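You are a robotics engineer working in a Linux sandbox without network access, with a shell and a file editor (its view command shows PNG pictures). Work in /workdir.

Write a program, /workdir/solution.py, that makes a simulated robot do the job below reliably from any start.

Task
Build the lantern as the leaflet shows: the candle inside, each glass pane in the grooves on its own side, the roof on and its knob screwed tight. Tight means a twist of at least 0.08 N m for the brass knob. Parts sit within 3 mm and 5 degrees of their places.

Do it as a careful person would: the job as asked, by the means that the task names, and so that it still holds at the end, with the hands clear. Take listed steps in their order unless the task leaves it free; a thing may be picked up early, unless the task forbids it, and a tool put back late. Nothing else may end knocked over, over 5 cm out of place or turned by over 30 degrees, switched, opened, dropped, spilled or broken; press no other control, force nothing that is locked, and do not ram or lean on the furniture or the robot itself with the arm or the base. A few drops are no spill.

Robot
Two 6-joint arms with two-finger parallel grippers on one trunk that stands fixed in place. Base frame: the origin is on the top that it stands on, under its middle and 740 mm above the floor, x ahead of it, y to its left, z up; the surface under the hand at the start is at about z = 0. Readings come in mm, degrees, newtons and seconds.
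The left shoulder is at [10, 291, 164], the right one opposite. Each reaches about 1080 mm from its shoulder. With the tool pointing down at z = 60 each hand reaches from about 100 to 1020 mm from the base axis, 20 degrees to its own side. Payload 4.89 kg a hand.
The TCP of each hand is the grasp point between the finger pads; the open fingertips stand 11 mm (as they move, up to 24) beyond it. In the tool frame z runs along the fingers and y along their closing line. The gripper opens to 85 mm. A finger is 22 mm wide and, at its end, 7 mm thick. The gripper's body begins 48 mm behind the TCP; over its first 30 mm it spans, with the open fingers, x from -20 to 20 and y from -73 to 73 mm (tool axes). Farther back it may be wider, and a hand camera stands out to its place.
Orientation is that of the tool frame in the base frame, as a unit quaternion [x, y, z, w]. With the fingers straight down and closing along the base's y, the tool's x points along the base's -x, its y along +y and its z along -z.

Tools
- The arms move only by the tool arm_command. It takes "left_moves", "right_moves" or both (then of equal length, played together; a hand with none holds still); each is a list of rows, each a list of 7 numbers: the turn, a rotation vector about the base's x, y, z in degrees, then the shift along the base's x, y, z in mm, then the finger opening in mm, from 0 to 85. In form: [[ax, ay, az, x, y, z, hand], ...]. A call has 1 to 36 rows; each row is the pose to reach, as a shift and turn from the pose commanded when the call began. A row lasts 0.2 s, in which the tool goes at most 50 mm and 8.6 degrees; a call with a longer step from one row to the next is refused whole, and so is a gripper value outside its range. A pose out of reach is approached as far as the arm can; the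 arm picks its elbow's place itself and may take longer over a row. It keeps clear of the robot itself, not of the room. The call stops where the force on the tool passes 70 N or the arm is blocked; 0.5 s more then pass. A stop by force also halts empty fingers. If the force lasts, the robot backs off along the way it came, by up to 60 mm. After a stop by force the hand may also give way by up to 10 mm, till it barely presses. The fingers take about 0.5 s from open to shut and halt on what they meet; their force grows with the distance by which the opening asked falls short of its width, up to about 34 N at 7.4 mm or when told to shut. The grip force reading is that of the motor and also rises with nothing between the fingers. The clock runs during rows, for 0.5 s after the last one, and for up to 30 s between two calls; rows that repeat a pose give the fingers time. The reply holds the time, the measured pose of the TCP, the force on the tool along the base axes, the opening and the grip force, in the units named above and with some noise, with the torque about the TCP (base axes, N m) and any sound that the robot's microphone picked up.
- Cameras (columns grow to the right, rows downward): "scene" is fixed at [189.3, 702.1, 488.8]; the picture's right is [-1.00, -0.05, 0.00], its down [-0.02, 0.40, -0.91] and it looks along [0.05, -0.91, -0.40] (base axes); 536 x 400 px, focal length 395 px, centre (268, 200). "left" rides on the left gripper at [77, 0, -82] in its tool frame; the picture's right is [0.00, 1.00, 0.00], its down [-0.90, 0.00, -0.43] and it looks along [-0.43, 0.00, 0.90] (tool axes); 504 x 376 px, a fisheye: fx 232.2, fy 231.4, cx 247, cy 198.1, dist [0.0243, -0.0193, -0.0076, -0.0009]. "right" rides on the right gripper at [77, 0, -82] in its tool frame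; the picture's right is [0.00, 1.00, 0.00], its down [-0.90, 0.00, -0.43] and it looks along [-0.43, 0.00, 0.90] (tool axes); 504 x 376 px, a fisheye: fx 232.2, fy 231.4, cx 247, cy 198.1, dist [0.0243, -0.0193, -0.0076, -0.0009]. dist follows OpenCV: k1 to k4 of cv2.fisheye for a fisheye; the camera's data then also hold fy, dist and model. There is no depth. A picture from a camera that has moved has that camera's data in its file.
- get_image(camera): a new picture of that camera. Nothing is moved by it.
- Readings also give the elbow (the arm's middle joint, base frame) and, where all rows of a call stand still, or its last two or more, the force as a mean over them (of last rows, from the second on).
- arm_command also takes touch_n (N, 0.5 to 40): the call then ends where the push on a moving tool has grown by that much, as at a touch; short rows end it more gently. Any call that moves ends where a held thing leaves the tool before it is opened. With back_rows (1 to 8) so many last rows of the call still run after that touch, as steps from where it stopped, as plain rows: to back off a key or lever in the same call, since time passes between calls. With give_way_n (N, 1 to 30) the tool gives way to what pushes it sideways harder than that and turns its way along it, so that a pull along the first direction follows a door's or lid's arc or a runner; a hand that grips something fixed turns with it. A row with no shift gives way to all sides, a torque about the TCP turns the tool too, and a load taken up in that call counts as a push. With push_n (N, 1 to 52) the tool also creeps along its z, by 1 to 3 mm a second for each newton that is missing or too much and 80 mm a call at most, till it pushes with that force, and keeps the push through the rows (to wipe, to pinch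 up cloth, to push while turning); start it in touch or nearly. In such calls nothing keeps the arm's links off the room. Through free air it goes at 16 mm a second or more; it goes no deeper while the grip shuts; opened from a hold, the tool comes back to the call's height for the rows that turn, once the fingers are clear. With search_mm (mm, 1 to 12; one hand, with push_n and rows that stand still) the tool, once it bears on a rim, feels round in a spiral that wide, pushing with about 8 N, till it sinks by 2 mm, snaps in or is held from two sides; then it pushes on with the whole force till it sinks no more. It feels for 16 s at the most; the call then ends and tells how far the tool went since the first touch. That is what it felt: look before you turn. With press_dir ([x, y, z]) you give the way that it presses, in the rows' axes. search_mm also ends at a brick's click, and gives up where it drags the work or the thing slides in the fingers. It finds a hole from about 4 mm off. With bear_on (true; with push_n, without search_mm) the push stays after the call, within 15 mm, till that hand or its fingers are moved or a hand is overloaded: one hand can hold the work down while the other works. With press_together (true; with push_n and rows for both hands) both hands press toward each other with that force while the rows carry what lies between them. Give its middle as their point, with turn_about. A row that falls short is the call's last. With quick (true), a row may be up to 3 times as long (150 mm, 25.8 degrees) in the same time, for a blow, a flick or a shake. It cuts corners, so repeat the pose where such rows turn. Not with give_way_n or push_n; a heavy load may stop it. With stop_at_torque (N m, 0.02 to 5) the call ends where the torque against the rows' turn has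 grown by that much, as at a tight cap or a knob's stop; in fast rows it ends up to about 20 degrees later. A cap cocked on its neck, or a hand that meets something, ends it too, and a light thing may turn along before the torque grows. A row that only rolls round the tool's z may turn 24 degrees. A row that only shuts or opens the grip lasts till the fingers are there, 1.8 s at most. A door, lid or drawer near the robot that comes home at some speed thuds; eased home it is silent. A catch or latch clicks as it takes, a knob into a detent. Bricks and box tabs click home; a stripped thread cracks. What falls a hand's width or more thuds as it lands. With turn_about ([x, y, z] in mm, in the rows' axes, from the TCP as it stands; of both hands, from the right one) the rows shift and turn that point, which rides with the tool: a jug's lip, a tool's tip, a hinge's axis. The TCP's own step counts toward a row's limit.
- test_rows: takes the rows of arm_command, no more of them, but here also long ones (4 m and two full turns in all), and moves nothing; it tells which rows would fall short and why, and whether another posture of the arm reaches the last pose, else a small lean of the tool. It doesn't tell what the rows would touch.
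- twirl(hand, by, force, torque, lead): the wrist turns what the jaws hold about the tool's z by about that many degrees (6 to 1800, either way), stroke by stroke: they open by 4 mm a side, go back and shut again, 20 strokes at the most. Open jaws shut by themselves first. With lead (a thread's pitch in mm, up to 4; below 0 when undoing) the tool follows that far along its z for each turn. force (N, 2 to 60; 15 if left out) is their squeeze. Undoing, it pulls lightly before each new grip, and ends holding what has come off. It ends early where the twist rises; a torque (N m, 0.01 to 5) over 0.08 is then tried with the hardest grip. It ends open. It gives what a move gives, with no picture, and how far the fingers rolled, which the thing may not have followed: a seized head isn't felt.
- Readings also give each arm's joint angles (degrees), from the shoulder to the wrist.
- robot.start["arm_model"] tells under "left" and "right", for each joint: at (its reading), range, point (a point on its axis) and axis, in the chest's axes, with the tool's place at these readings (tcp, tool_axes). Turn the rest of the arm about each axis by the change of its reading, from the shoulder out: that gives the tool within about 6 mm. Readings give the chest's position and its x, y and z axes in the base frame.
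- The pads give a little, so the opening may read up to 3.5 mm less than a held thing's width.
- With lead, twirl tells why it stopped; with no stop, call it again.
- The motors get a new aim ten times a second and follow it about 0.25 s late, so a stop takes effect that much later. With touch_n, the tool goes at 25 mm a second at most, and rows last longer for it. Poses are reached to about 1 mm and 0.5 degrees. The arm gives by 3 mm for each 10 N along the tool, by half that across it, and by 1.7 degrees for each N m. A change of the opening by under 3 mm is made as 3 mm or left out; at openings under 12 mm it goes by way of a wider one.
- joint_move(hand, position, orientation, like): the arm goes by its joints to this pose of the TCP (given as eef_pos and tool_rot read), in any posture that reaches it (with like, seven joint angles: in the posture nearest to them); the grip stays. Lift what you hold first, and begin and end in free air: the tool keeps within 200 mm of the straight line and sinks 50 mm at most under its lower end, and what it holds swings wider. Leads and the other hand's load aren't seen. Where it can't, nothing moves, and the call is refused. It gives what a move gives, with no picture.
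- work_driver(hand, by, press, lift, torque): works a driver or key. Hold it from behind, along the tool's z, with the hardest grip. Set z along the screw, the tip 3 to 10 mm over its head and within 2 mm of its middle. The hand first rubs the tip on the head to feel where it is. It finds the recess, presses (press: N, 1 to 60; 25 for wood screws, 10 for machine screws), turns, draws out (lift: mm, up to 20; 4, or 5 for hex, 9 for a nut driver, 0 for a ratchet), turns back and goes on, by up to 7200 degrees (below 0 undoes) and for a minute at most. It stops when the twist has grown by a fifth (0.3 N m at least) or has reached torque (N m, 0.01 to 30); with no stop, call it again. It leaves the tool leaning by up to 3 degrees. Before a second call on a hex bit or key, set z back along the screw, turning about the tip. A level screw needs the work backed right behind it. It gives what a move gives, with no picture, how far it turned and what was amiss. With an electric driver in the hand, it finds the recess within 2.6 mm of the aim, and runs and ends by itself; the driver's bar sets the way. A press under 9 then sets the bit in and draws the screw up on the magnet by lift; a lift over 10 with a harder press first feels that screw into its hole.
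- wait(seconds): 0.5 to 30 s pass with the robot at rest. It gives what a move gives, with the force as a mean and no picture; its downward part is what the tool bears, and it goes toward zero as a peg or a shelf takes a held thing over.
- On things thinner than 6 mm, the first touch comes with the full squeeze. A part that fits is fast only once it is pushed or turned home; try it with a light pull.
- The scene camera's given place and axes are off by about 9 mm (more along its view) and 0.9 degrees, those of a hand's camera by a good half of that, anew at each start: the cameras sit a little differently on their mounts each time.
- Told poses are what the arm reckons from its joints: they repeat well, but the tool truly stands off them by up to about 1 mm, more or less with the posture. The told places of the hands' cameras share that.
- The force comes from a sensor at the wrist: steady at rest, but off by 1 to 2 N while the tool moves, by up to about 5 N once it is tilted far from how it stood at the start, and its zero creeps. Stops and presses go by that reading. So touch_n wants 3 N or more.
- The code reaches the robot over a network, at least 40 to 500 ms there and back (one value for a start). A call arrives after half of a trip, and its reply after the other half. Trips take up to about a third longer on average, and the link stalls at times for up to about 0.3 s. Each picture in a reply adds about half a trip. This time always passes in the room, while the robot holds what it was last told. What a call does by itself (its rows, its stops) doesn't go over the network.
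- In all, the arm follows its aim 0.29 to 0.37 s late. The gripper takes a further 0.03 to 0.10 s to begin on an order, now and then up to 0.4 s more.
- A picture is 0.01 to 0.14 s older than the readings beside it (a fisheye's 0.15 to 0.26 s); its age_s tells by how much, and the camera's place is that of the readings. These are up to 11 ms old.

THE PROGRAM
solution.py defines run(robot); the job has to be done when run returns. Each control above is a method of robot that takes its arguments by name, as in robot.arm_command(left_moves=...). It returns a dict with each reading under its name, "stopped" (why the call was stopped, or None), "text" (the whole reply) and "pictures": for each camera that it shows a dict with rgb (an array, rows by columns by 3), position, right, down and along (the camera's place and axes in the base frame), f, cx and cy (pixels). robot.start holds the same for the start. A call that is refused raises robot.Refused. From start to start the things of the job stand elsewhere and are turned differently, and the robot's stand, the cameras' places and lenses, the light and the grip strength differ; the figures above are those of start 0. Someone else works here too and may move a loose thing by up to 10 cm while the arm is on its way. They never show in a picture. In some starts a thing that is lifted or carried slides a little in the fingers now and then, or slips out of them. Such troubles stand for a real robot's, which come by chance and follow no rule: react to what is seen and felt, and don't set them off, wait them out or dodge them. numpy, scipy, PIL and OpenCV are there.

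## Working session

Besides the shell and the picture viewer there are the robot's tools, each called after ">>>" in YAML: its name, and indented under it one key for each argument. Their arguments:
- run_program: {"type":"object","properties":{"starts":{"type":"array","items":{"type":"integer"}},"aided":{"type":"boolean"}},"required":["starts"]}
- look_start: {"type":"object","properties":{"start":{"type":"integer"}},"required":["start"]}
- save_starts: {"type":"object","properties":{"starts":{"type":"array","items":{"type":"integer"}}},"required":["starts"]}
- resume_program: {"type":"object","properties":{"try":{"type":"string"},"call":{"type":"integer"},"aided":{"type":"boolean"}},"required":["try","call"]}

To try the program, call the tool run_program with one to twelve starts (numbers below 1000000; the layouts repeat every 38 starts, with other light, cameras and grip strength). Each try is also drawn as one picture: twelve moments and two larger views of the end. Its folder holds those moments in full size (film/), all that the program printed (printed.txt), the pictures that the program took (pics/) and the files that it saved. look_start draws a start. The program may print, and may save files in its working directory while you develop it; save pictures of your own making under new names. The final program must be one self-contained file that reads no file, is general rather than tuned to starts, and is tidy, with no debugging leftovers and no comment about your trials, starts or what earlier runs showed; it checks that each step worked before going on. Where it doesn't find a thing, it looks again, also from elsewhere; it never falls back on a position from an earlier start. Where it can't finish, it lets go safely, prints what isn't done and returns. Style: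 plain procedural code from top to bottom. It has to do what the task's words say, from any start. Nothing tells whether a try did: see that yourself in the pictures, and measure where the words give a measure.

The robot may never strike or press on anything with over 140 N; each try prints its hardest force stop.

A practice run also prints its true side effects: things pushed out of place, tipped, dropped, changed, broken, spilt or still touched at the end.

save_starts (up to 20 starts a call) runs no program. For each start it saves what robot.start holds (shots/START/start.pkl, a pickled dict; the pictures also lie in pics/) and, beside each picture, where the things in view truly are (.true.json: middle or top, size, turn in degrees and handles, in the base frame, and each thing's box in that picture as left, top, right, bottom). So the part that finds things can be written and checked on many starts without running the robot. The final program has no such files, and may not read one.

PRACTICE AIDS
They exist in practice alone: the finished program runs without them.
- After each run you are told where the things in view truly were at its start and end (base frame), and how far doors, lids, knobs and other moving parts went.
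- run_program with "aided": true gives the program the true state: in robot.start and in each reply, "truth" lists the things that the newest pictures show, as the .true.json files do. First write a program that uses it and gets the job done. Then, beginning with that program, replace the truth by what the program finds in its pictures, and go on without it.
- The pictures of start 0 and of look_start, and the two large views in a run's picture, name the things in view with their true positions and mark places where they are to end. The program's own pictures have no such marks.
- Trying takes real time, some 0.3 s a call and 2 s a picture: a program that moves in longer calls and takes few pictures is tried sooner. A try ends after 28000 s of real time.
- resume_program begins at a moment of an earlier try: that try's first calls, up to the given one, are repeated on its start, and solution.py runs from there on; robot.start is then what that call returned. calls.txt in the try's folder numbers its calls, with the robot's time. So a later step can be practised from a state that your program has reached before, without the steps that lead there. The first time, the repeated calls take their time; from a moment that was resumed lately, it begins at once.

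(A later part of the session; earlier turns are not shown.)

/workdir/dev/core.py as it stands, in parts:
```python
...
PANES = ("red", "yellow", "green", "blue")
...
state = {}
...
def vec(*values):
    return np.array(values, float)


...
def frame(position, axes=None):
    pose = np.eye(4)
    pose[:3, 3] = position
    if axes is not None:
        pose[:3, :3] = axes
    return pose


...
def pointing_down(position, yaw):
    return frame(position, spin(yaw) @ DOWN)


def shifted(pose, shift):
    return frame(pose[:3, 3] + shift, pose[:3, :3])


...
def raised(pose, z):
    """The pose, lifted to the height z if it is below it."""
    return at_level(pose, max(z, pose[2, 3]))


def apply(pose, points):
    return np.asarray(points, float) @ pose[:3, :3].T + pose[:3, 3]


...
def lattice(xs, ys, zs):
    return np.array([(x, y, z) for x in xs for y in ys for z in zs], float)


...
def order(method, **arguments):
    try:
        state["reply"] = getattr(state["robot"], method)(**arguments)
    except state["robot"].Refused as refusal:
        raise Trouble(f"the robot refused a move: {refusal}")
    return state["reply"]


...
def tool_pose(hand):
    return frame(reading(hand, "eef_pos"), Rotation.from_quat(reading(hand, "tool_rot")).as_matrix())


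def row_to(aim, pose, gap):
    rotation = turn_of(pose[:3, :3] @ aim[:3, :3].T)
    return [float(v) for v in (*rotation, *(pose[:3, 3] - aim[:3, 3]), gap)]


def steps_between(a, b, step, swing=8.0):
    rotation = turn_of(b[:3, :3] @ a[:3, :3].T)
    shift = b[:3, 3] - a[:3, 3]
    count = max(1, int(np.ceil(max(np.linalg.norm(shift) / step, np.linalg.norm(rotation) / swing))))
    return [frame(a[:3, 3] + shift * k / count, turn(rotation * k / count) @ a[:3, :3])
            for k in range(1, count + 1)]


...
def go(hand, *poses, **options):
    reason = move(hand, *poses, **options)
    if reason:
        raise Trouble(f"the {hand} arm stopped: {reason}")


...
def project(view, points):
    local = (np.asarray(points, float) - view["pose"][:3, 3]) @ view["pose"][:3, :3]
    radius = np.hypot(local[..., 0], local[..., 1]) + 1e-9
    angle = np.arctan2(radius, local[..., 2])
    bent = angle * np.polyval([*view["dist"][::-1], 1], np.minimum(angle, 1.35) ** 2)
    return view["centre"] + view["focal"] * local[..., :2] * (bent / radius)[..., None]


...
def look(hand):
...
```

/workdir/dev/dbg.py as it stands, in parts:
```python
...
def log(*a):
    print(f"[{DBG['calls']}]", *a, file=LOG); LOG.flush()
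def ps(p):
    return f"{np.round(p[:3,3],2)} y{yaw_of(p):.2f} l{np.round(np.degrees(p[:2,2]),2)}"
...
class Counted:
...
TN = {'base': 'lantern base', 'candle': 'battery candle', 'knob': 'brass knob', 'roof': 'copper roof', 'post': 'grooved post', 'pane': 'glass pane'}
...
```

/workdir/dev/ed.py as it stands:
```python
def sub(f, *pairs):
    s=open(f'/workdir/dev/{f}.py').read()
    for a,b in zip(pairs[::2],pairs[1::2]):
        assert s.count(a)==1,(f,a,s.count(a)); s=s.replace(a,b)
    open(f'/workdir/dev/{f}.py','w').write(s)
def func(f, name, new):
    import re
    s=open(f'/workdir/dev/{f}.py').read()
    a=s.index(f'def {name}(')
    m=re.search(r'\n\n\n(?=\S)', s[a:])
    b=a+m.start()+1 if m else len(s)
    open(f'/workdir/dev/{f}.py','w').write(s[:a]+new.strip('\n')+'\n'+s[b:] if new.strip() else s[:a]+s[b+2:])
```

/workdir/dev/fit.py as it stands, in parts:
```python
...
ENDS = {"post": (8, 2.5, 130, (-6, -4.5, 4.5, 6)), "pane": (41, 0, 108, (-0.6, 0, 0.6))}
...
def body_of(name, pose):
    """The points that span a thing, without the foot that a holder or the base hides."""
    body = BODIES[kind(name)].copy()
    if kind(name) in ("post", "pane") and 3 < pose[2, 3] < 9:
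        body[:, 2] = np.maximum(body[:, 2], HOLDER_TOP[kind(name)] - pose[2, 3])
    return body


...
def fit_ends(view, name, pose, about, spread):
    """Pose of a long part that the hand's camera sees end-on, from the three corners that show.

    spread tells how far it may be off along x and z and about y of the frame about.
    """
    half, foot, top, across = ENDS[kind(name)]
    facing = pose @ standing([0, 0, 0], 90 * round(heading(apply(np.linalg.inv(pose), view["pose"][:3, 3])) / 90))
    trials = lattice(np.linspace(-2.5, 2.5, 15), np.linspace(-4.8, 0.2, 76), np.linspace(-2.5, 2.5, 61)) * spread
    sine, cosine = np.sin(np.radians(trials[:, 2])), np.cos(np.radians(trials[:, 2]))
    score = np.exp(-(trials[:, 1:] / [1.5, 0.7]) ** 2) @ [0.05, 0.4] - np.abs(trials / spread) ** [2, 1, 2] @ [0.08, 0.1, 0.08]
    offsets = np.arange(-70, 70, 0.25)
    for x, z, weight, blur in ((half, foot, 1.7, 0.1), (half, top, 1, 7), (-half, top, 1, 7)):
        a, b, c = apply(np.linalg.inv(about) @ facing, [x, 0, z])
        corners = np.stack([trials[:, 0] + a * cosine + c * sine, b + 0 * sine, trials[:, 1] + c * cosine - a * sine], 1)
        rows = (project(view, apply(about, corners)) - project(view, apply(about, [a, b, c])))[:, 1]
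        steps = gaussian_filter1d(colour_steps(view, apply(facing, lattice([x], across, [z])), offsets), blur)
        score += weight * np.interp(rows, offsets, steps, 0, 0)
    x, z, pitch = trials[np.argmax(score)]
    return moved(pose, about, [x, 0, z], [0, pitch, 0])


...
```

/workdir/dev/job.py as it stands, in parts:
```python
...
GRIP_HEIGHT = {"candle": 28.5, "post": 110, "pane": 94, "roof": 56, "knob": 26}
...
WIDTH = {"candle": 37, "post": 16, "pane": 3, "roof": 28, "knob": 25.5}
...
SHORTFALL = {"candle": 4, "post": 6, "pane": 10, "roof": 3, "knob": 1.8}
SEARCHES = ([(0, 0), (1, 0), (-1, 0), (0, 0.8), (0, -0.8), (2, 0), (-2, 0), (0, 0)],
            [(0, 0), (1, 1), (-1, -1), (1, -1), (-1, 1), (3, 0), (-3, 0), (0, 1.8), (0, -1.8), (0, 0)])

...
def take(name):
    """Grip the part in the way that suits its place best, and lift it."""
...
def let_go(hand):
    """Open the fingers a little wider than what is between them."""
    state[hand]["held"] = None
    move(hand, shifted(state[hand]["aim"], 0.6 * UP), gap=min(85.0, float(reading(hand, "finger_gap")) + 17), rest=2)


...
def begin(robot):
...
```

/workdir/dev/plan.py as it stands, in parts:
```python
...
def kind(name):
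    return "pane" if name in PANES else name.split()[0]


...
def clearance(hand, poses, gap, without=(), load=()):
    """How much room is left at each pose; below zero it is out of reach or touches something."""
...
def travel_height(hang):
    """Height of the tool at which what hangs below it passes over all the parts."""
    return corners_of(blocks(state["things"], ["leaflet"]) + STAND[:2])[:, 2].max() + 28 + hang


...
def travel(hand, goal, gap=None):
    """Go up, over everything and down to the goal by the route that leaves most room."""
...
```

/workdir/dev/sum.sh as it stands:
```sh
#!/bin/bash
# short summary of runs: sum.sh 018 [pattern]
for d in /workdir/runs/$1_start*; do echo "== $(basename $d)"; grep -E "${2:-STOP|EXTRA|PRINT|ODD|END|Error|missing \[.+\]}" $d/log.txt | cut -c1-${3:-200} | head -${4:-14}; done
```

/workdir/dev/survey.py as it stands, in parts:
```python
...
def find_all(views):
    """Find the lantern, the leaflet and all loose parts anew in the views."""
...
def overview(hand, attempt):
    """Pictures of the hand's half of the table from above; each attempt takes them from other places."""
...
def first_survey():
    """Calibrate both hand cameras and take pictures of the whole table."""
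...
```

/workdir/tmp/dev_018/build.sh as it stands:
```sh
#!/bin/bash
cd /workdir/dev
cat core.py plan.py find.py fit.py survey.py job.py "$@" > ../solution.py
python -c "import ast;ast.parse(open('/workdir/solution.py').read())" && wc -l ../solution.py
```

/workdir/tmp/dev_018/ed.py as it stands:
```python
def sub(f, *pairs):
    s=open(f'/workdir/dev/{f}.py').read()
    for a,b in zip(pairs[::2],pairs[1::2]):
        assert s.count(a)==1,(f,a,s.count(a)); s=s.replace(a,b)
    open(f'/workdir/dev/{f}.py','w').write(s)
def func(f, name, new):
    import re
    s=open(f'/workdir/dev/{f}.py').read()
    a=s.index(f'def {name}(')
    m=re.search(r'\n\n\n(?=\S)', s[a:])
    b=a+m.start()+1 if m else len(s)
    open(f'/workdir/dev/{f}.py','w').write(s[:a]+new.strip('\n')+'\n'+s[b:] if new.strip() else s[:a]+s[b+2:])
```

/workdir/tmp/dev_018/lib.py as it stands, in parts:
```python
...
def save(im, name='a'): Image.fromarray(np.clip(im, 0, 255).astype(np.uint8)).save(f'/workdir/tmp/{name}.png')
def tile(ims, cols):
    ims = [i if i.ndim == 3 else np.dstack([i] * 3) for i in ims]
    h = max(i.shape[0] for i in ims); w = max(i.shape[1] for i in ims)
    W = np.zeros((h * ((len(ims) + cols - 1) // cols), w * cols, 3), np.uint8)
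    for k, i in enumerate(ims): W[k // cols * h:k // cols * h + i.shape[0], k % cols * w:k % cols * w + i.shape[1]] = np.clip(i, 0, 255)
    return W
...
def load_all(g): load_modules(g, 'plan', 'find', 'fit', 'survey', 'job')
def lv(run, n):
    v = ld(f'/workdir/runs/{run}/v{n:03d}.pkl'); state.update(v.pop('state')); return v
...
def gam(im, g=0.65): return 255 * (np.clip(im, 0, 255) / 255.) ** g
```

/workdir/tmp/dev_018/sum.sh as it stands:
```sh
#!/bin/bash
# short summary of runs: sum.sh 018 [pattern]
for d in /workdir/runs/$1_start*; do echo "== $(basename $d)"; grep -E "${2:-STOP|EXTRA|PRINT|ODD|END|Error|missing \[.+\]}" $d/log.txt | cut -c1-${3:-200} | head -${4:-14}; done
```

>>> run_program:
  starts: [75,76,81,83,89,90,94,101,103,104]
  aided: true

```text
start 75: the program ran to its end; ended at 1034 s after 504 calls; force stops 0; side effects: none; picture: runs/028_start75/film.png
truly, at the start (base frame, mm): lantern base middle [178.0, -63.0, 15.0], turned 35.0 degrees; grooved post middle [347.0, -101.0, 71.0], turned 99.0 degrees; grooved post middle [355.0, -149.0, 71.0], turned -171.0 degrees; grooved post middle [363.0, -196.0, 71.0], turned 99.0 degrees; grooved post middle [370.0, -243.0, 71.0], turned -171.0 degrees; battery candle middle [142.0, 129.0, 17.0], turned -63.0 degrees; glass pane middle [264.0, 94.0, 60.0], turned -85.0 degrees; glass pane middle [396.0, 244.0, 60.0], turned -94.0 degrees; glass pane middle [253.0, 207.0, 60.0], turned -85.0 degrees; glass pane middle [391.0, 130.0, 60.0], turned -94.0 degrees; copper roof middle [91.0, -248.0, 32.0], turned 151.0 degrees; brass knob middle [487.0, -381.0, 13.0], turned -85.0 degrees; lantern leaflet middle [603.0, -104.0, 133.0], turned -72.0 degrees; post holder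 middle [359.0, -172.0, 11.0], turned -81.0 degrees; pane holder middle [393.0, 187.0, 10.0], turned -94.0 degrees; pane holder middle [257.0, 150.0, 10.0], turned -85.0 degrees
truly, at the end (base frame, mm): lantern base middle [178.0, -63.0, 15.0], turned 34.0 degrees; grooved post middle [166.0, -126.0, 69.0], turned 34.0 degrees; grooved post middle [240.0, -75.0, 69.0], turned 125.0 degrees; grooved post middle [189.0, -1.0, 69.0], turned -145.0 degrees; grooved post middle [115.0, -52.0, 69.0], turned -56.0 degrees; battery candle middle [177.0, -63.0, 39.0], turned -89.0 degrees; glass pane middle [203.0, -101.0, 76.0], turned -145.0 degrees; glass pane middle [215.0, -38.0, 76.0], turned 125.0 degrees; glass pane middle [152.0, -26.0, 76.0], turned 35.0 degrees; glass pane middle [141.0, -89.0, 76.0], turned 125.0 degrees; copper roof middle [178.0, -63.0, 157.0], turned -145.0 degrees; brass knob middle [178.0, -63.0, 191.0], turned -169.0 degrees

start 76: the program ran to its end; ended at 1101 s after 509 calls; force stops 0; side effects: none; picture: runs/028_start76/film.png
truly, at the start (base frame, mm): lantern base middle [328.0, -80.0, 15.0], turned -77.0 degrees; grooved post middle [401.0, -240.0, 71.0], turned 82.0 degrees; grooved post middle [394.0, -288.0, 71.0], turned 172.0 degrees; grooved post middle [387.0, -335.0, 71.0], turned 82.0 degrees; grooved post middle [380.0, -383.0, 71.0], turned 172.0 degrees; battery candle middle [198.0, -81.0, 17.0], turned 165.0 degrees; glass pane middle [130.0, 69.0, 60.0], turned -91.0 degrees; glass pane middle [255.0, 194.0, 60.0], turned -75.0 degrees; glass pane middle [132.0, 183.0, 60.0], turned -91.0 degrees; glass pane middle [287.0, 85.0, 60.0], turned -75.0 degrees; copper roof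 middle [213.0, -368.0, 32.0], turned -139.0 degrees; brass knob middle [397.0, -447.0, 13.0], turned 119.0 degrees; lantern leaflet middle [601.0, -19.0, 133.0], turned -98.0 degrees; pane holder middle [271.0, 139.0, 10.0], turned -75.0 degrees; post holder middle [390.0, -312.0, 11.0], turned -98.0 degrees
truly, at the end (base frame, mm): lantern base middle [328.0, -79.0, 15.0], turned -77.0 degrees; grooved post middle [274.0, -46.0, 69.0], turned -77.0 degrees; grooved post middle [294.0, -133.0, 69.0], turned 13.0 degrees; grooved post middle [382.0, -113.0, 69.0], turned 103.0 degrees; glass pane middle [338.0, -123.0, 76.0], turned 13.0 degrees; glass pane middle [284.0, -90.0, 76.0], turned -77.0 degrees; copper roof middle [328.0, -80.0, 157.0], turned -76.0 degrees; brass knob middle [328.0, -80.0, 191.0], turned -44.0 degrees

start 81: the program ran to its end; ended at 1187 s after 705 calls; force stops 0; side effects: none; picture: runs/028_start81/film.png
truly, at the start (base frame, mm): lantern base middle [299.0, 53.0, 15.0], turned -172.0 degrees; grooved post middle [380.0, -121.0, 71.0], turned 101.0 degrees; grooved post middle [389.0, -168.0, 71.0], turned -169.0 degrees; grooved post middle [398.0, -215.0, 71.0], turned 101.0 degrees; grooved post middle [407.0, -262.0, 71.0], turned -169.0 degrees; battery candle middle [240.0, -140.0, 17.0], turned -114.0 degrees; glass pane middle [163.0, 165.0, 60.0], turned -71.0 degrees; glass pane middle [277.0, 309.0, 60.0], turned -94.0 degrees; glass pane middle [130.0, 275.0, 60.0], turned -71.0 degrees; glass pane middle [271.0, 195.0, 60.0], turned -94.0 degrees; copper roof middle [188.0, -287.0, 32.0], turned 137.0 degrees; brass knob middle [402.0, 108.0, 13.0], turned 67.0 degrees;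 pane holder middle [274.0, 252.0, 10.0], turned -94.0 degrees; pane holder middle [146.0, 220.0, 10.0], turned -71.0 degrees; lantern leaflet middle [593.0, 27.0, 133.0], turned -79.0 degrees; post holder middle [394.0, -192.0, 11.0], turned -79.0 degrees
truly, at the end (base frame, mm): lantern base middle [298.0, 52.0, 15.0], turned -172.0 degrees; grooved post middle [336.0, 103.0, 69.0], turned -172.0 degrees; grooved post middle [260.0, 1.0, 69.0], turned 8.0 degrees; grooved post middle [349.0, 14.0, 69.0], turned 98.0 degrees; grooved post middle [247.0, 90.0, 69.0], turned -82.0 degrees; battery candle middle [298.0, 52.0, 39.0], turned -107.0 degrees; glass pane middle [304.0, 7.0, 76.0], turned -172.0 degrees; glass pane middle [342.0, 59.0, 76.0], turned 98.0 degrees; glass pane middle [122.0, 267.0, 67.0], turned -72.0 degrees; glass pane middle [262.0, 196.0, 60.0], turned -95.0 degrees; copper roof middle [188.0, -287.0, 32.0], turned 137.0 degrees; brass knob middle [402.0, 108.0, 13.0], turned 67.0 degrees

start 83: the program ran to its end; ended at 1083 s after 523 calls; force stops 0; side effects: none; picture: runs/028_start83/film.png
truly, at the start (base frame, mm): lantern base middle [357.0, -20.0, 15.0], turned -117.0 degrees; grooved post middle [380.0, -220.0, 71.0], turned 67.0 degrees; grooved post middle [361.0, -265.0, 71.0], turned 157.0 degrees; grooved post middle [342.0, -309.0, 71.0], turned 67.0 degrees; grooved post middle [323.0, -353.0, 71.0], turned 157.0 degrees; battery candle middle [164.0, -45.0, 17.0], turned -176.0 degrees; glass pane middle [202.0, 78.0, 60.0], turned -58.0 degrees; glass pane middle [323.0, 272.0, 60.0], turned -54.0 degrees; glass pane middle [142.0, 175.0, 60.0], turned -58.0 degrees; glass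 pane middle [391.0, 181.0, 60.0], turned -54.0 degrees; copper roof middle [117.0, -212.0, 32.0], turned 45.0 degrees; brass knob middle [109.0, -30.0, 13.0], turned -160.0 degrees; lantern leaflet middle [620.0, 9.0, 133.0], turned -78.0 degrees; pane holder middle [357.0, 226.0, 10.0], turned -54.0 degrees; post holder middle [351.0, -287.0, 11.0], turned -113.0 degrees
truly, at the end (base frame, mm): lantern base middle [355.0, -20.0, 15.0], turned -129.0 degrees; grooved post middle [291.0, -27.0, 69.0], turned -39.0 degrees; grooved post middle [418.0, -14.0, 69.0], turned 141.0 degrees; grooved post middle [361.0, -83.0, 69.0], turned 52.0 degrees; glass pane middle [390.0, -49.0, 76.0], turned 51.0 degrees; glass pane middle [326.0, -55.0, 76.0], turned 141.0 degrees; copper roof middle [355.0, -20.0, 157.0], turned 52.0 degrees; brass knob middle [355.0, -20.0, 191.0], turned 15.0 degrees

start 89: the program ran to its end; ended at 957 s after 504 calls; force stops 0; side effects: none; picture: runs/028_start89/film.png
truly, at the start (base frame, mm): lantern base middle [314.0, 53.0, 15.0], turned 130.0 degrees; grooved post middle [382.0, -115.0, 71.0], turned 84.0 degrees; grooved post middle [377.0, -163.0, 71.0], turned 174.0 degrees; grooved post middle [373.0, -211.0, 71.0], turned 84.0 degrees; grooved post middle [368.0, -259.0, 71.0], turned 174.0 degrees; battery candle middle [534.0, -289.0, 17.0], turned -136.0 degrees; glass pane middle [108.0, 170.0, 60.0], turned -105.0 degrees; glass pane middle [409.0, 351.0, 60.0], turned -91.0 degrees; glass pane middle [137.0, 280.0, 60.0], turned -105.0 degrees; glass pane middle [409.0, 237.0, 60.0], turned -91.0 degrees; copper roof middle [248.0, -214.0, 32.0], turned 84.0 degrees; brass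 knob middle [107.0, 27.0, 13.0], turned -156.0 degrees; pane holder middle [409.0, 294.0, 10.0], turned -91.0 degrees; lantern leaflet middle [608.0, 54.0, 133.0], turned -92.0 degrees; post holder middle [375.0, -187.0, 11.0], turned -96.0 degrees; pane holder middle [121.0, 225.0, 10.0], turned -105.0 degrees
truly, at the end (base frame, mm): lantern base middle [314.0, 53.0, 15.0], turned 121.0 degrees; grooved post middle [299.0, -9.0, 69.0], turned 31.0 degrees; grooved post middle [252.0, 68.0, 69.0], turned -58.0 degrees; glass pane middle [275.0, 30.0, 76.0], turned 121.0 degrees; copper roof middle [314.0, 53.0, 157.0], turned 122.0 degrees; brass knob middle [314.0, 53.0, 191.0], turned 58.0 degrees

start 90: the program ran to its end; ended at 1086 s after 521 calls; force stops 0; side effects: none; picture: runs/028_start90/film.png
truly, at the start (base frame, mm): lantern base middle [235.0, 67.0, 15.0], turned -88.0 degrees; grooved post middle [465.0, -53.0, 71.0], turned 73.0 degrees; grooved post middle [450.0, -99.0, 71.0], turned 163.0 degrees; grooved post middle [436.0, -145.0, 71.0], turned 73.0 degrees; grooved post middle [422.0, -191.0, 71.0], turned 163.0 degrees; battery candle middle [196.0, 196.0, 17.0], turned -14.0 degrees; glass pane middle [227.0, 305.0, 60.0], turned -74.0 degrees; glass pane middle [335.0, 410.0, 60.0], turned -96.0 degrees; glass pane middle [195.0, 415.0, 60.0], turned -74.0 degrees; glass pane middle [326.0, 296.0, 60.0], turned -96.0 degrees; copper roof middle [92.0, -238.0, 32.0], turned -28.0 degrees; brass knob middle [364.0, 196.0, 13.0], turned -121.0 degrees; lantern leaflet middle [640.0, 48.0, 133.0], turned -86.0 degrees; pane holder middle [331.0, 353.0, 10.0], turned -96.0 degrees; post holder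 middle [443.0, -122.0, 11.0], turned -107.0 degrees; pane holder middle [210.0, 359.0, 10.0], turned -74.0 degrees
truly, at the end (base frame, mm): lantern base middle [235.0, 66.0, 15.0], turned -91.0 degrees; grooved post middle [191.0, 112.0, 69.0], turned -91.0 degrees; grooved post middle [189.0, 22.0, 69.0], turned -1.0 degrees; grooved post middle [281.0, 110.0, 69.0], turned 179.0 degrees; grooved post middle [278.0, 20.0, 69.0], turned 89.0 degrees; battery candle middle [234.0, 66.0, 39.0], turned -15.0 degrees; glass pane middle [233.0, 21.0, 76.0], turned -1.0 degrees; glass pane middle [280.0, 65.0, 76.0], turned 88.0 degrees; glass pane middle [189.0, 67.0, 76.0], turned 89.0 degrees; copper roof middle [235.0, 66.0, 157.0], turned -1.0 degrees; brass knob middle [235.0, 66.0, 191.0], turned -119.0 degrees

start 94: the program ran to its end; ended at 1041 s after 515 calls; force stops 0; side effects: none; picture: runs/028_start94/film.png
truly, at the start (base frame, mm): lantern base middle [262.0, -36.0, 15.0], turned 145.0 degrees; grooved post middle [370.0, -222.0, 71.0], turned 103.0 degrees; grooved post middle [381.0, -268.0, 71.0], turned -167.0 degrees; grooved post middle [392.0, -315.0, 71.0], turned 103.0 degrees; grooved post middle [403.0, -362.0, 71.0], turned -167.0 degrees; battery candle middle [451.0, -88.0, 17.0], turned -128.0 degrees; glass pane middle [251.0, 169.0, 60.0], turned -89.0 degrees; glass pane middle [449.0, 257.0, 60.0], turned -89.0 degrees; glass pane middle [249.0, 283.0, 60.0], turned -89.0 degrees; glass pane middle [454.0, 143.0, 60.0], turned -89.0 degrees; copper roof middle [110.0, -247.0, 32.0], turned 121.0 degrees; brass knob middle [552.0, -338.0, 13.0], turned 81.0 degrees; lantern leaflet middle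 [639.0, 35.0, 133.0], turned -92.0 degrees; pane holder middle [451.0, 200.0, 10.0], turned -89.0 degrees; post holder middle [387.0, -292.0, 11.0], turned -77.0 degrees; pane holder middle [249.0, 226.0, 10.0], turned -89.0 degrees
truly, at the end (base frame, mm): lantern base middle [260.0, -37.0, 15.0], turned 144.0 degrees; grooved post middle [270.0, -100.0, 69.0], turned 54.0 degrees; grooved post middle [197.0, -47.0, 69.0], turned -35.0 degrees; grooved post middle [322.0, -27.0, 69.0], turned 145.0 degrees; grooved post middle [249.0, 25.0, 69.0], turned -126.0 degrees; battery candle middle [261.0, -37.0, 39.0], turned -137.0 degrees; glass pane middle [297.0, -63.0, 76.0], turned 55.0 degrees; glass pane middle [286.0, -1.0, 76.0], turned 144.0 degrees; glass pane middle [223.0, -11.0, 76.0], turned 54.0 degrees; glass pane middle [234.0, -74.0, 76.0], turned 144.0 degrees; copper roof middle [260.0, -37.0, 157.0], turned 145.0 degrees; brass knob middle [260.0, -37.0, 191.0], turned 82.0 degrees

start 101: the program ran to its end; ended at 1256 s after 575 calls; force stops 0; side effects: none; picture: runs/028_start101/film.png
truly, at the start (base frame, mm): lantern base middle [140.0, 59.0, 15.0], turned 92.0 degrees; grooved post middle [390.0, -136.0, 71.0], turned 89.0 degrees; grooved post middle [390.0, -184.0, 71.0], turned 179.0 degrees; grooved post middle [389.0, -232.0, 71.0], turned 89.0 degrees; grooved post middle [388.0, -280.0, 71.0], turned 179.0 degrees; battery candle middle [181.0, -78.0, 17.0], turned -46.0 degrees; glass pane middle [165.0, 225.0, 60.0], turned -129.0 degrees; glass pane middle [367.0, 332.0, 60.0], turned -60.0 degrees; glass pane middle [236.0, 314.0, 60.0], turned -129.0 degrees; glass pane middle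 [427.0, 235.0, 60.0], turned -60.0 degrees; copper roof middle [66.0, -204.0, 32.0], turned -86.0 degrees; brass knob middle [389.0, 1.0, 13.0], turned 72.0 degrees; lantern leaflet middle [631.0, 76.0, 133.0], turned -88.0 degrees; pane holder middle [397.0, 284.0, 10.0], turned -60.0 degrees; post holder middle [389.0, -208.0, 11.0], turned -91.0 degrees; pane holder middle [199.0, 270.0, 10.0], turned -129.0 degrees
truly, at the end (base frame, mm): lantern base middle [140.0, 58.0, 15.0], turned 92.0 degrees; grooved post middle [183.0, 105.0, 69.0], turned -177.0 degrees; grooved post middle [96.0, 11.0, 69.0], turned 2.0 degrees; grooved post middle [93.0, 101.0, 69.0], turned -88.0 degrees; grooved post middle [186.0, 15.0, 69.0], turned 93.0 degrees; battery candle middle [139.0, 59.0, 39.0], turned -51.0 degrees; glass pane middle [141.0, 13.0, 76.0], turned 2.0 degrees; glass pane middle [185.0, 59.0, 76.0], turned -88.0 degrees; glass pane middle [137.0, 103.0, 76.0], turned 3.0 degrees; glass pane middle [95.0, 56.0, 76.0], turned -87.0 degrees; copper roof middle [140.0, 58.0, 157.0], turned 3.0 degrees; brass knob middle [140.0, 58.0, 191.0], turned 78.0 degrees

start 103: the program ran to its end; ended at 1058 s after 504 calls; force stops 0; side effects: none; picture: runs/028_start103/film.png
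truly, at the start (base frame, mm): lantern base middle [398.0, 82.0, 15.0], turned 99.0 degrees; grooved post middle [379.0, -39.0, 71.0], turned 109.0 degrees; grooved post middle [394.0, -84.0, 71.0], turned -161.0 degrees; grooved post middle [410.0, -129.0, 71.0], turned 109.0 degrees; grooved post middle [426.0, -175.0, 71.0], turned -161.0 degrees; battery candle middle [171.0, 83.0, 17.0], turned -27.0 degrees; glass pane middle [233.0, 212.0, 60.0], turned -85.0 degrees; glass pane middle [382.0, 339.0, 60.0], turned -93.0 degrees; glass pane middle [223.0, 326.0, 60.0], turned -85.0 degrees; glass pane middle [378.0, 225.0, 60.0], turned -93.0 degrees; copper roof middle [210.0, -223.0, 32.0], turned 76.0 degrees; brass knob middle [107.0, 41.0, 13.0], turned -94.0 degrees; lantern leaflet middle [599.0, 65.0, 133.0], turned -88.0 degrees; pane holder middle [380.0, 282.0, 10.0], turned -93.0 degrees; post holder middle [402.0, -107.0, 11.0], turned -71.0 degrees; pane holder middle [227.0, 269.0, 10.0], turned -85.0 degrees
truly, at the end (base frame, mm): lantern base middle [395.0, 82.0, 15.0], turned 92.0 degrees; grooved post middle [442.0, 39.0, 69.0], turned 93.0 degrees; grooved post middle [352.0, 35.0, 69.0], turned 3.0 degrees; grooved post middle [438.0, 129.0, 69.0], turned -178.0 degrees; grooved post middle [348.0, 125.0, 69.0], turned -88.0 degrees; battery candle middle [395.0, 82.0, 39.0], turned -24.0 degrees; glass pane middle [397.0, 36.0, 76.0], turned -177.0 degrees; glass pane middle [440.0, 84.0, 76.0], turned 93.0 degrees; glass pane middle [393.0, 127.0, 76.0], turned 3.0 degrees; glass pane middle [350.0, 80.0, 76.0], turned 92.0 degrees; copper roof middle [395.0, 82.0, 157.0], turned -177.0 degrees; brass knob middle [395.0, 82.0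, 191.0], turned 91.0 degrees

start 104: the program ran to its end; ended at 956 s after 503 calls; force stops 0; side effects: none; picture: runs/028_start104/film.png
truly, at the start (base frame, mm): lantern base middle [319.0, -15.0, 15.0], turned -1.0 degrees; grooved post middle [339.0, -141.0, 71.0], turned 102.0 degrees; grooved post middle [349.0, -188.0, 71.0], turned -168.0 degrees; grooved post middle [359.0, -235.0, 71.0], turned 102.0 degrees; grooved post middle [370.0, -282.0, 71.0], turned -168.0 degrees; battery candle middle [277.0, 123.0, 17.0], turned 23.0 degrees; glass pane middle [243.0, 233.0, 60.0], turned -85.0 degrees; glass pane middle [351.0, 310.0, 60.0], turned -88.0 degrees; glass pane middle [233.0, 346.0, 60.0], turned -85.0 degrees; glass pane middle [358.0, 196.0, 60.0], turned -88.0 degrees; copper roof middle [181.0, -247.0, 32.0], turned -143.0 degrees; lantern leaflet middle [538.0, 76.0, 133.0], turned -89.0 degrees; post holder middle [354.0, -212.0, 11.0], turned -78.0 degrees; pane holder middle [355.0, 253.0, 10.0], turned -88.0 degrees
truly, at the end (base frame, mm): lantern base middle [318.0, -16.0, 15.0], turned -11.0 degrees; grooved post middle [265.0, -51.0, 69.0], turned -11.0 degrees; grooved post middle [282.0, 37.0, 69.0], turned -100.0 degrees; grooved post middle [353.0, -69.0, 69.0], turned 80.0 degrees; glass pane middle [273.0, -7.0, 76.0], turned 79.0 degrees; glass pane middle [309.0, -60.0, 76.0], turned 169.0 degrees; copper roof middle [318.0, -16.0, 157.0], turned -100.0 degrees; brass knob middle [318.0, -16.0, 191.0], turned 15.0 degrees
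```

```bash
cd /workdir; cat > dev/pecks.sh <<'E'
#!/bin/bash
# only the parts that needed more than one peck or ended far from the seat
for d in /workdir/runs/$1_start*; do echo -n "$(basename $d):"; grep peck $d/log.txt | sed -E 's/.*peck (.*) off (\[.*\]) -> above ([-0-9.]+).*/\1:\3/' | sed 's/post /p/' | awk -F: '{ if($1==p) printf ",%s",$2; else printf " %s:%s",$1,$2; p=$1} END{print ""}' | tr ' ' '\n' | awk -F: '/,/||$2>3||$2<-3{printf " %s",$0} END{print ""}'; done
E
chmod +x dev/pecks.sh; dev/pecks.sh 028; dev/sum.sh 028 "STOP arm|EXTRA arm|PRINT At|PRINT Not|PRINT Stop|ODD|crash|Error|missing \[.+\]" 190 14;  awk '/TAKE green/{p=1} p' runs/028_start81/log.txt | grep -v "plan" | head -30 | cut -c1-210
```

```text
028_start101:  candle:3.7
028_start103: 
028_start104: 
028_start75: 
028_start76:  roof:-3.9
028_start81:  green:102.0,102.0,102.0,102.3,101.8,102.0,101.6,101.3,97.3,92.8,77.5,77.3,75.6,75.1,74.8,73.8,73.8,72.7,69.8,65.8
028_start83:  p1:17.7,-0.1 red:-3.3
028_start89: 
028_start90:  blue:-3.8
028_start94: 
== 028_start101
[76] PRINT At the candle: the candle is not where it was.
== 028_start103
== 028_start104
== 028_start75
== 028_start76
== 028_start81
[444] PRINT At the green: the green does not go in.
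[461]   ODD {'name': 'glass pane', 'centre': [220.0, 0.0, 294.0], 'size': [82.0, 3.0, 108.0], 'yaw': -180.0, 'tilt': 22, 'foot_top_z': [228.0, 359.0]}
[461]   ODD {'name': 'glass pane', 'centre': [319.0, -280.0, 274.0], 'size': [82.0, 3.0, 108.0], 'yaw': -180.0, 'tilt': 22, 'foot_top_z': [209.0, 340.0]}
[461]   ODD {'name': 'glass pane', 'centre': [449.0, -280.0, 314.0], 'size': [82.0, 3.0, 108.0], 'yaw': -180.0, 'tilt': 22, 'foot_top_z': [248.0, 379.0]}
[461]   ODD {'name': 'glass pane', 'centre': [410.0, -40.0, 314.0], 'size': [82.0, 3.0, 108.0], 'yaw': -180.0, 'tilt': 22, 'foot_top_z': [248.0, 379.0]}
[461] missing ['green']
[499] PRINT At the green: the green does not go in.
[516]   ODD {'name': 'glass pane', 'centre': [150.0, 12.0, 294.0], 'size': [82.0, 3.0, 108.0], 'yaw': 180.0, 'tilt': 23, 'foot_top_z': [228.0, 359.0]}
[516]   ODD {'name': 'glass pane', 'centre': [250.0, -268.0, 273.0], 'size': [82.0, 3.0, 108.0], 'yaw': 180.0, 'tilt': 23, 'foot_top_z': [207.0, 339.0]}
[516]   ODD {'name': 'glass pane', 'centre': [380.0, -268.0, 313.0], 'size': [82.0, 3.0, 108.0], 'yaw': 180.0, 'tilt': 23, 'foot_top_z': [247.0, 379.0]}
[516]   ODD {'name': 'glass pane', 'centre': [340.0, -28.0, 314.0], 'size': [82.0, 3.0, 108.0], 'yaw': 180.0, 'tilt': 23, 'foot_top_z': [248.0, 379.0]}
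[516] missing ['green', 'leaflet']
[550] PRINT At the green: the green does not go in.
[567]   ODD {'name': 'glass pane', 'centre': [244.0, 65.0, 294.0], 'size': [82.0, 3.0, 108.0], 'yaw': 180.0, 'tilt': 23, 'foot_top_z': [229.0, 360.0]}
== 028_start83
== 028_start89
== 028_start90
== 028_start94
[334] TAKE green cpu 63
[338]   found green score 0.89 moved 2.4 q0.40 [125.18 272.74   6.08] y108.62 l[0.99 0.38] | err [3.1 1.1 0.1] yaw 0.6 tilt 3
[338]   fit green v[61] s2 q[0.44] d[ 0.12 -0.4  -0.  ] r[-1.28 -0.    0.15] [125.52 272.98   6.07] y108.78 l[-0.22 -0.03] | err [2.3 1.  0.1] yaw 0.8 tilt 3
[342]   fit green v[61, 62] s4 q[0.68 0.26] d[ 0.4  -1.16  0.  ] r[-2.7   0.    1.32] [126.49 273.73   6.07] y110.09 l[-2.77 -0.93] | err [0.9 0.9 0. ] yaw 2.1 tilt 3
[342]   fit green v[61, 62] s4 q[0.71 0.78] d[ 1.01 -4.84  0.  ] r[-3.37  0.   -0.81] [125.99 274.21   6.07] y107.96 l[-3.42 -1.09] | err [-0.2  1.2 -0. ] yaw -0.0 tilt 3
[342]   fit green v[61, 62] s4 q[0.39 0.26] d[-0.2   4.26  0.  ] r[ 0.96 -0.    0.55] [125.34 272.71   6.07] y109.32 l[0.69 0.28] | err [3.  1.  0.1] yaw 1.3 tilt 3
[342]   fit green v[61, 62] s4 q[0.51 0.26] d[-0.7  -2.67  0.  ] r[-1.78 -0.   -0.73] [128.23 273.46   6.08] y114.05 l[-1.84 -0.77] | err [3.5 0.7 0. ] yaw 6.0 tilt 3
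[342]   fit green v[61, 62] s4 q[0.5  0.31] d[ 0.46 -0.71  0.  ] r[-1.95  0.    5.65] [126.11 273.58   6.07] y108.42 l[-2.09 -0.55] | err [1.1 1.1 0. ] yaw 0.4 tilt 3
[342]   fit green v[61, 62] s2 q[0.7  0.78] d[-0.04 -0.19  0.  ] r[-0.14 -0.   -0.04] [126.17 274.23   6.08] y107.93 l[-3.55 -1.13] | err [-0.2  1.2 -0. ] yaw -0.1 tilt 3
[344]   weight 0.7
[348]   ends green v63 d[ 2.6 -0. ] pitch -0.0 | err [-1.4  3.8 -0.1] yaw 0.1 tilt 0
[348]   fit green v[63] s0 q[0.61] d[ 0.   0.4 -0. ] r[-0.05 -0.   -0.3 ] [118.88 274.65   5.91] y107.83 l[0.31 0.07] | err [-1.8  3.7 -0.1] yaw -0.2 tilt 0
[350]   weight 0.7
[350] PUT right grip [-5.37 -0.5  93.6 ] y-179.71 l[15.01  0.13]
[354]   ends green v64 d[ 0.  -9.2] pitch -0.0 | err [ 3.2  0.6 -9.6] yaw -0.7 tilt 0
[354]   fit green v[64] s0 q[0.53] d[-0.    0.38  0.  ] r[0.13 0.   0.02] [363.26  63.25 152.42] y8.36 l[-0.09 -0.37] | err [ 3.2  0.9 -9.6] yaw -0.6 tilt 0
[354]   fit base v[64] s4 q[0.72] d[-0.94  0.12  0.  ] r[0.   0.   0.17] [297.48  52.21   0.  ] y8.19 l[0. 0.] | err [-0.5  0.2 -0. ] yaw 0.2 tilt 0
[358]   ends green v65 d[0. 0.] pitch -0.0 | err [ 3.5  0.9 -9.2] yaw -0.7 tilt 0
[358]   fit green v[65] s0 q[0.42] d[-0.    0.47  0.  ] r[ 0.18  0.   -0.04] [293.53  84.68 163.83] y8.31 l[-0.09 -0.53] | err [ 3.4  1.2 -9.2] yaw -0.7 tilt 0
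[358]   fit base v[65] s1.0 q[0.73] d[-0.18  0.24  0.  ] r[0.   0.   0.07] [297.27  52.42   0.  ] y8.25 l[0. 0.] | err [-0.7  0.4 -0. ] yaw 0.3 tilt 0
[358]   fit post 2 v[65] s0.3 q[0.99] d[-0.08 -0.13  0.  ] r[0.63 0.04 0.03] [335.41 103.55   4.  ] y-171.72 l[-0.13  0.61] | err [-0.7  0.3 -0. ] yaw 0.3 tilt 1
[358]   fit post 1 v[65] s0.3 q[0.5] d[ 0.13 -0.11  0.  ] r[-0.08 -0.02  0.69] [246.18  90.35   4.  ] y-81.06 l[0.08 0.03] | err [-0.7  0.4 -0. ] yaw 0.9 tilt 0
[367]   peck green off [-25.9   2.6] -> above 102.0 r t576.0 p[284.7, 98.1, 226.8] F[0.6, -0.2, 1.1] T[0.02, 0.14, 0.04] gap 2.8
[376]   peck green off [-24.4   2.5] -> above 102.0 r t591.9 p[282.6, 99.3, 226.8] F[0.6, -0.9, 1.9] T[0.08, 0.17, 0.05] gap 2.8
[385]   peck green off [-28.1   2.9] -> above 102.0 r t607.8 p[286.3, 100.0, 226.8] F[0.5, -0.6, 1.6] T[0.06, 0.14, 0.04] gap 2.8
[394]   peck green off [-26.9   3.2] -> above 102.3 r t624.0 p[284.2, 98.7, 227.1] F[0.6, -0.1, 0.8] T[0.01, 0.09, 0.04] gap 2.8
[403]   peck green off [-26.2   1.4] -> above 101.8 r t640.2 p[285.6, 97.4, 226.6] F[0.6, -0.4, 1.4] T[0.04, 0.15, 0.04] gap 2.8
[407]   peck green off [-24.8   2.2] -> above 102.0 r t650.8 p[282.7, 98.6, 226.8] F[1.1, -1.8, 1.1] T[0.23, 0.2, 0.09] gap 2.8
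[411]   peck green off [-28.5   0.9] -> above 101.6 r t661.5 p[287.1, 98.9, 226.4] F[0.6, -0.8, 1.0] T[0.11, 0.16, 0.07] gap 2.8
[420]   peck green off [-25.2   2.2] -> above 101.3 r t677.7 p[285.4, 97.7, 226.1] F[0.2, -0.2, 0.7] T[0.03, 0.08, 0.02] gap 2.8
```

```bash
cd /workdir; cat > dev/t.py <<'E'
from lib import *
load_all(globals())
ims=[]
for run,n in (('028_start81',63),('028_start81',64),('028_start81',65),('028_start81',58)):
    v=lv(run,n); (name,pose),=v['load'].items()
    im=cv2.resize(gam(v['rgb'])[60:376,150:350].astype(np.uint8),None,fx=2,fy=2,interpolation=cv2.INTER_CUBIC)
    for p in project(v,apply(pose,lattice([-41,41],[0],[0,108]))):
        q=(p-[150,60]+.5)*2; cv2.line(im,(int(q[0])-40,int(q[1])),(int(q[0])-20,int(q[1])),(255,0,255),1)
    ims.append(im)
save(tile(ims,4))
E
python dev/t.py; python dev/ends.py 028 | tail -30
```

```text
028_start81 100 green err [ 1.1   2.27 12.81] tilt 19.8 24 moved [ 0.25 -0.08 -0.04]
028_start81 101 green err [ 1.09  2.04 12.42] tilt 19.8 24 moved [ 0.    0.07 -0.  ]
028_start81 102 green err [ 0.74  2.01 12.87] tilt 20.0 24 moved [-0.    0.02  0.  ]
028_start81 103 green err [ 1.09  2.49 12.87] tilt 20.0 24 moved [ 0.14 -0.01  0.  ]
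028_start81 104 green err [ 1.68  2.35 12.47] tilt 4.7 9 moved [ 0.  -0.1  0. ]
028_start81 105 green err [ 1.39  2.49 12.44] tilt 4.7 9 moved [ 0.14 -0.03 -0.04]
028_start81 106 green err [ 2.22  2.45 14.07] tilt 4.7 10 moved [ 0.7  -0.12  1.04]
028_start81 107 green err [ 1.41  1.85 13.99] tilt 4.7 10 moved [ 0.   -0.02 -0.  ]
028_start83 29 post 1 err [1.46 0.93 0.  ] tilt 1.4 0 moved [0.9  0.07 0.4 ]
028_start83 52 red err [-3.2  -0.6   3.21] tilt 0.5 0 moved [0.15 0.02 2.8 ]
028_start83 53 red err [-2.79 -0.46  3.51] tilt 0.6 0 moved [ 0.4  -0.07  0.4 ]
028_start83 58 yellow err [-1.71 -0.2   2.03] tilt 0.6 0 moved [0.29 0.4  2.  ]
028_start83 59 yellow err [-1.25  0.18  2.63] tilt 0.5 0 moved [ 0.29 -0.58  0.4 ]
028_start83 70 blue err [-1.91  0.18  1.67] tilt 0.3 0 moved [0.28 0.06 1.6 ]
028_start83 71 blue err [-1.55  1.44  2.47] tilt 0.5 0 moved [0.54 0.03 0.4 ]
028_start89 35 post 2 err [-1.67 -0.19  0.11] tilt 0.3 0 moved [ 0.    0.06 -0.  ]
028_start89 52 red err [-2.05  0.55  1.42] tilt 0.2 0 moved [ 0.54 -0.02  1.2 ]
028_start89 58 yellow err [-1.55 -0.32  3.03] tilt 0.4 0 moved [0.39 0.18 2.4 ]
028_start89 59 yellow err [-1.14  0.18  2.73] tilt 0.5 0 moved [ 0.25  0.23 -0.  ]
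028_start89 70 blue err [-1.57  0.27  2.2 ] tilt 0.0 0 moved [0.55 0.15 2.  ]
028_start89 71 blue err [-1.64  0.56  2.2 ] tilt 0.2 1 moved [ 0.14  0.09 -0.  ]
028_start90 58 yellow err [-1.63  0.88 -0.63] tilt 1.7 0 moved [ 0.76  0.45 -0.01]
028_start90 59 yellow err [-1.74  1.21 -0.37] tilt 0.3 1 moved [-0.11  0.92  0.  ]
028_start90 70 blue err [-1.47  0.83  3.97] tilt 0.7 0 moved [0.36 0.05 3.6 ]
028_start90 71 blue err [-1.87  1.1   4.07] tilt 0.4 0 moved [ 0.14 -0.13  0.  ]
028_start94 52 red err [-1.73  0.57  1.19] tilt 0.0 0 moved [0.29 0.11 1.2 ]
028_start94 58 yellow err [-1.64  0.4   2.87] tilt 0.4 0 moved [0.14 0.57 2.4 ]
028_start94 59 yellow err [-1.63  1.31  1.47] tilt 0.4 0 moved [ 0.    0.48 -0.4 ]
200 [-0.32  0.6   0.83  0.19] [[ 0.84  0.62  0.99  0.38]
 [ 1.67  2.22 12.87  3.5 ]]
```

View /workdir/tmp/a.png

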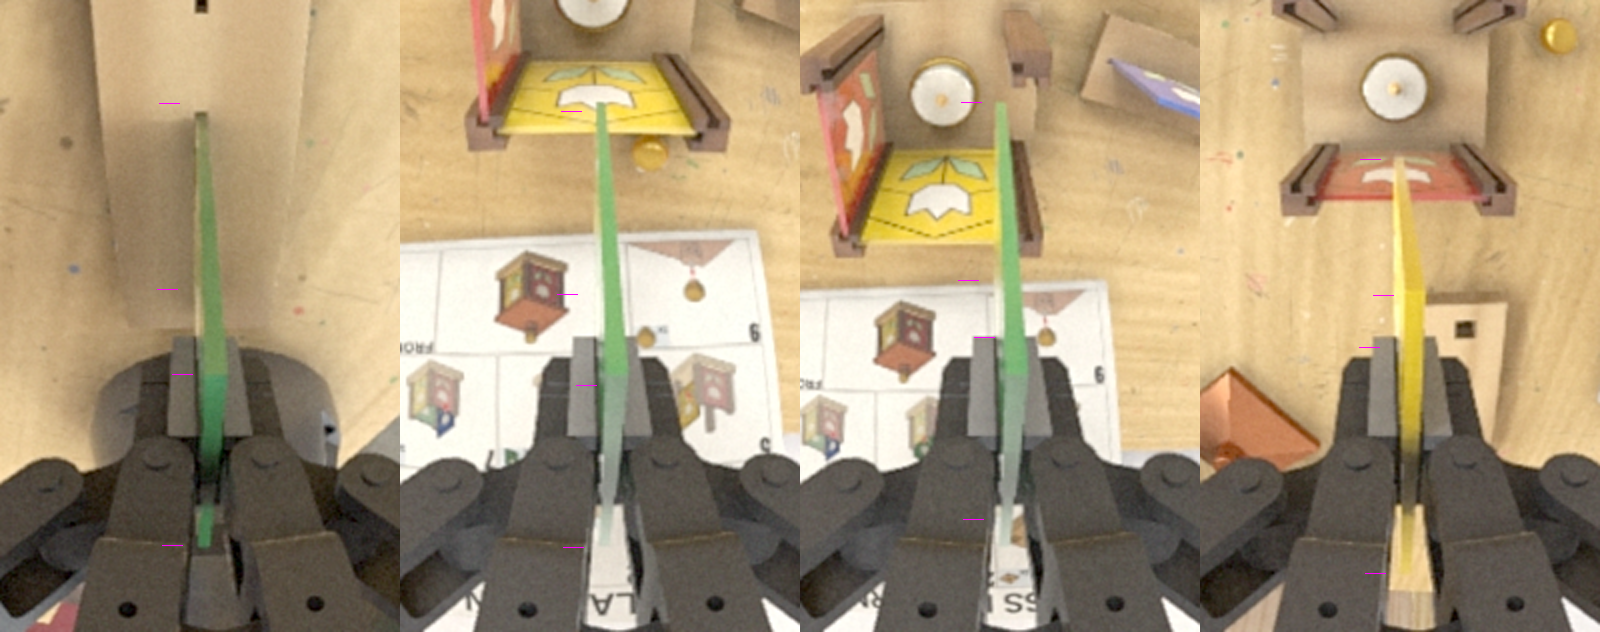

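```bash
cd /workdir/dev; cat > t.py <<'E'
from ed import *
sub('fit','''    half, foot, top, across = ENDS[kind(name)]
''','''    half, foot, top, across = ENDS[kind(name)]
    foot = max(foot, body_of(name, pose)[:, 2].min())
''')
sub('job','''SEARCHES = ([(0, 0), (1, 0), (-1, 0), (0, 0.8), (0, -0.8), (2, 0), (-2, 0), (0, 0)],
            [(0, 0), (1, 1), (-1, -1), (1, -1), (-1, 1), (3, 0), (-3, 0), (0, 1.8), (0, -1.8), (0, 0)])''',
'''SEARCHES = ([(0, 0), (1.2, 0), (-1.2, 0), (0, 0.8), (0, -0.8), (0, 0)],
            [(0, 0), (2.4, 0), (-2.4, 0), (1, 1), (-1, -1), (1, -1), (-1, 1), (0, 1.8), (0, -1.8), (0, 0)])''')
E
python t.py; python ends.py 028 | grep -v start81 | tail -12;  python ends.py 028 | grep start81 | head -4
cat > x.py <<'E'
def run(robot):
    try:
        begin(Counted(robot)); find_all(first_survey()); T=state['things']
        rng=np.random.default_rng(int(abs(T['base'][0,3]*100)))
        state['first side']=0
        names=['candle','post 1','post 2','post 3',*rng.permutation(PANES)[:2],'knob','roof']
        for name in names:
            try:
                name=str(name); take(name); h=state['hand']; lvl=travel_height(GRIP_HEIGHT[kind(name)])
                a=raised(state[h]['aim'],lvl); go(h,a)
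                t=rng.uniform(0.3,0.8); b=shifted(a,(T['base'][:3,3]+[60,0,0]-a[:3,3])*[t,t,0]); 
                if clearance(h,[b],30).min()<0: b=frame([330,0,lvl],a[:3,:3]); travel(h,b); a=b; b=shifted(b,vec(60,0,0))
                P=steps_between(a,b,40); rows=[row_to(a,p,0 if k<len(P)-2 else WIDTH[kind(name)]+14) for k,p in enumerate(P)]
                r=order('arm_command',**{h+'_moves':rows+[rows[-1]]*3}); state[h].update(aim=tool_pose(h),gap=60.0,held=None); state['failed grips'].clear()
                log('DROPPED',name,ps(b))
            except Trouble as e:
                log('skip',name,e); let_go(state['hand'])
        views=overview('left',0)+overview('right',0); log('OVER',[v['id'] for v in views])
        seen={(t['name'],tuple(t['centre'])):t for v in views for t in v['truth']}
        for t in seen.values():
            c=vec(*t['centre'])
            if t['name'] in TN.values() and t['name']!='lantern base' and (t['tilt']>5 or t['name'] in ('battery candle','brass knob','copper roof')):
                h='left' if c[1]>0 else 'right'; ids=[]
                for x,y in ((-20,70),(-20,-70),(60,0)):
                    p=pointing_down([c[0]+x,c[1]+y,195],0)
                    if clearance(h,[p],60)[0]>0: travel(h,p); ids.append(look(h)['id'])
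                log('FALLEN',t,ids)
    except Exception: log(traceback.format_exc())
E
./build.sh dbg.py x.py
```

```text
028_start103 59 yellow err [ 0.42 -0.59 -2.29] tilt 1.0 1 moved [-0.16 -0.25 -1.2 ]
028_start76 70 blue err [-1.68  0.14  0.  ] tilt 0.3 0 moved [-0.   -0.08  0.4 ]
028_start83 29 post 1 err [1.46 0.93 0.  ] tilt 1.4 0 moved [0.9  0.07 0.4 ]
028_start89 35 post 2 err [-1.83 -0.19  0.11] tilt 0.4 0 moved [ 0.13  0.06 -0.4 ]
028_start89 64 green err [3.56 0.16 0.98] tilt 3.5 0 moved [3.03 0.04 1.48]
028_start89 65 green err [3.79 0.68 1.65] tilt 3.5 1 moved [-0.13  0.19  0.07]
028_start94 59 yellow err [-0.26  1.08 -2.13] tilt 0.6 0 moved [ 0.    0.45 -0.4 ]
200 [ 0.25  0.58 -0.2   0.19] [[ 0.51  0.61  0.78  0.41]
 [ 1.5   2.08 12.91  3.92]]
028_start81 68 green err [ 1.05  1.66 14.86] tilt 18.8 22 moved [ 1.9   0.42 11.06]
028_start81 69 green err [ 0.7   1.83 14.23] tilt 19.0 22 moved [ 0.25  0.16 -0.04]
028_start81 70 green err [ 0.5   1.95 14.33] tilt 19.0 22 moved [ 0.   -0.08 -0.4 ]
028_start81 71 green err [ 1.07  2.16 13.63] tilt 19.0 22 moved [-0.14 -0.07 -0.8 ]
1454 ../solution.py
```

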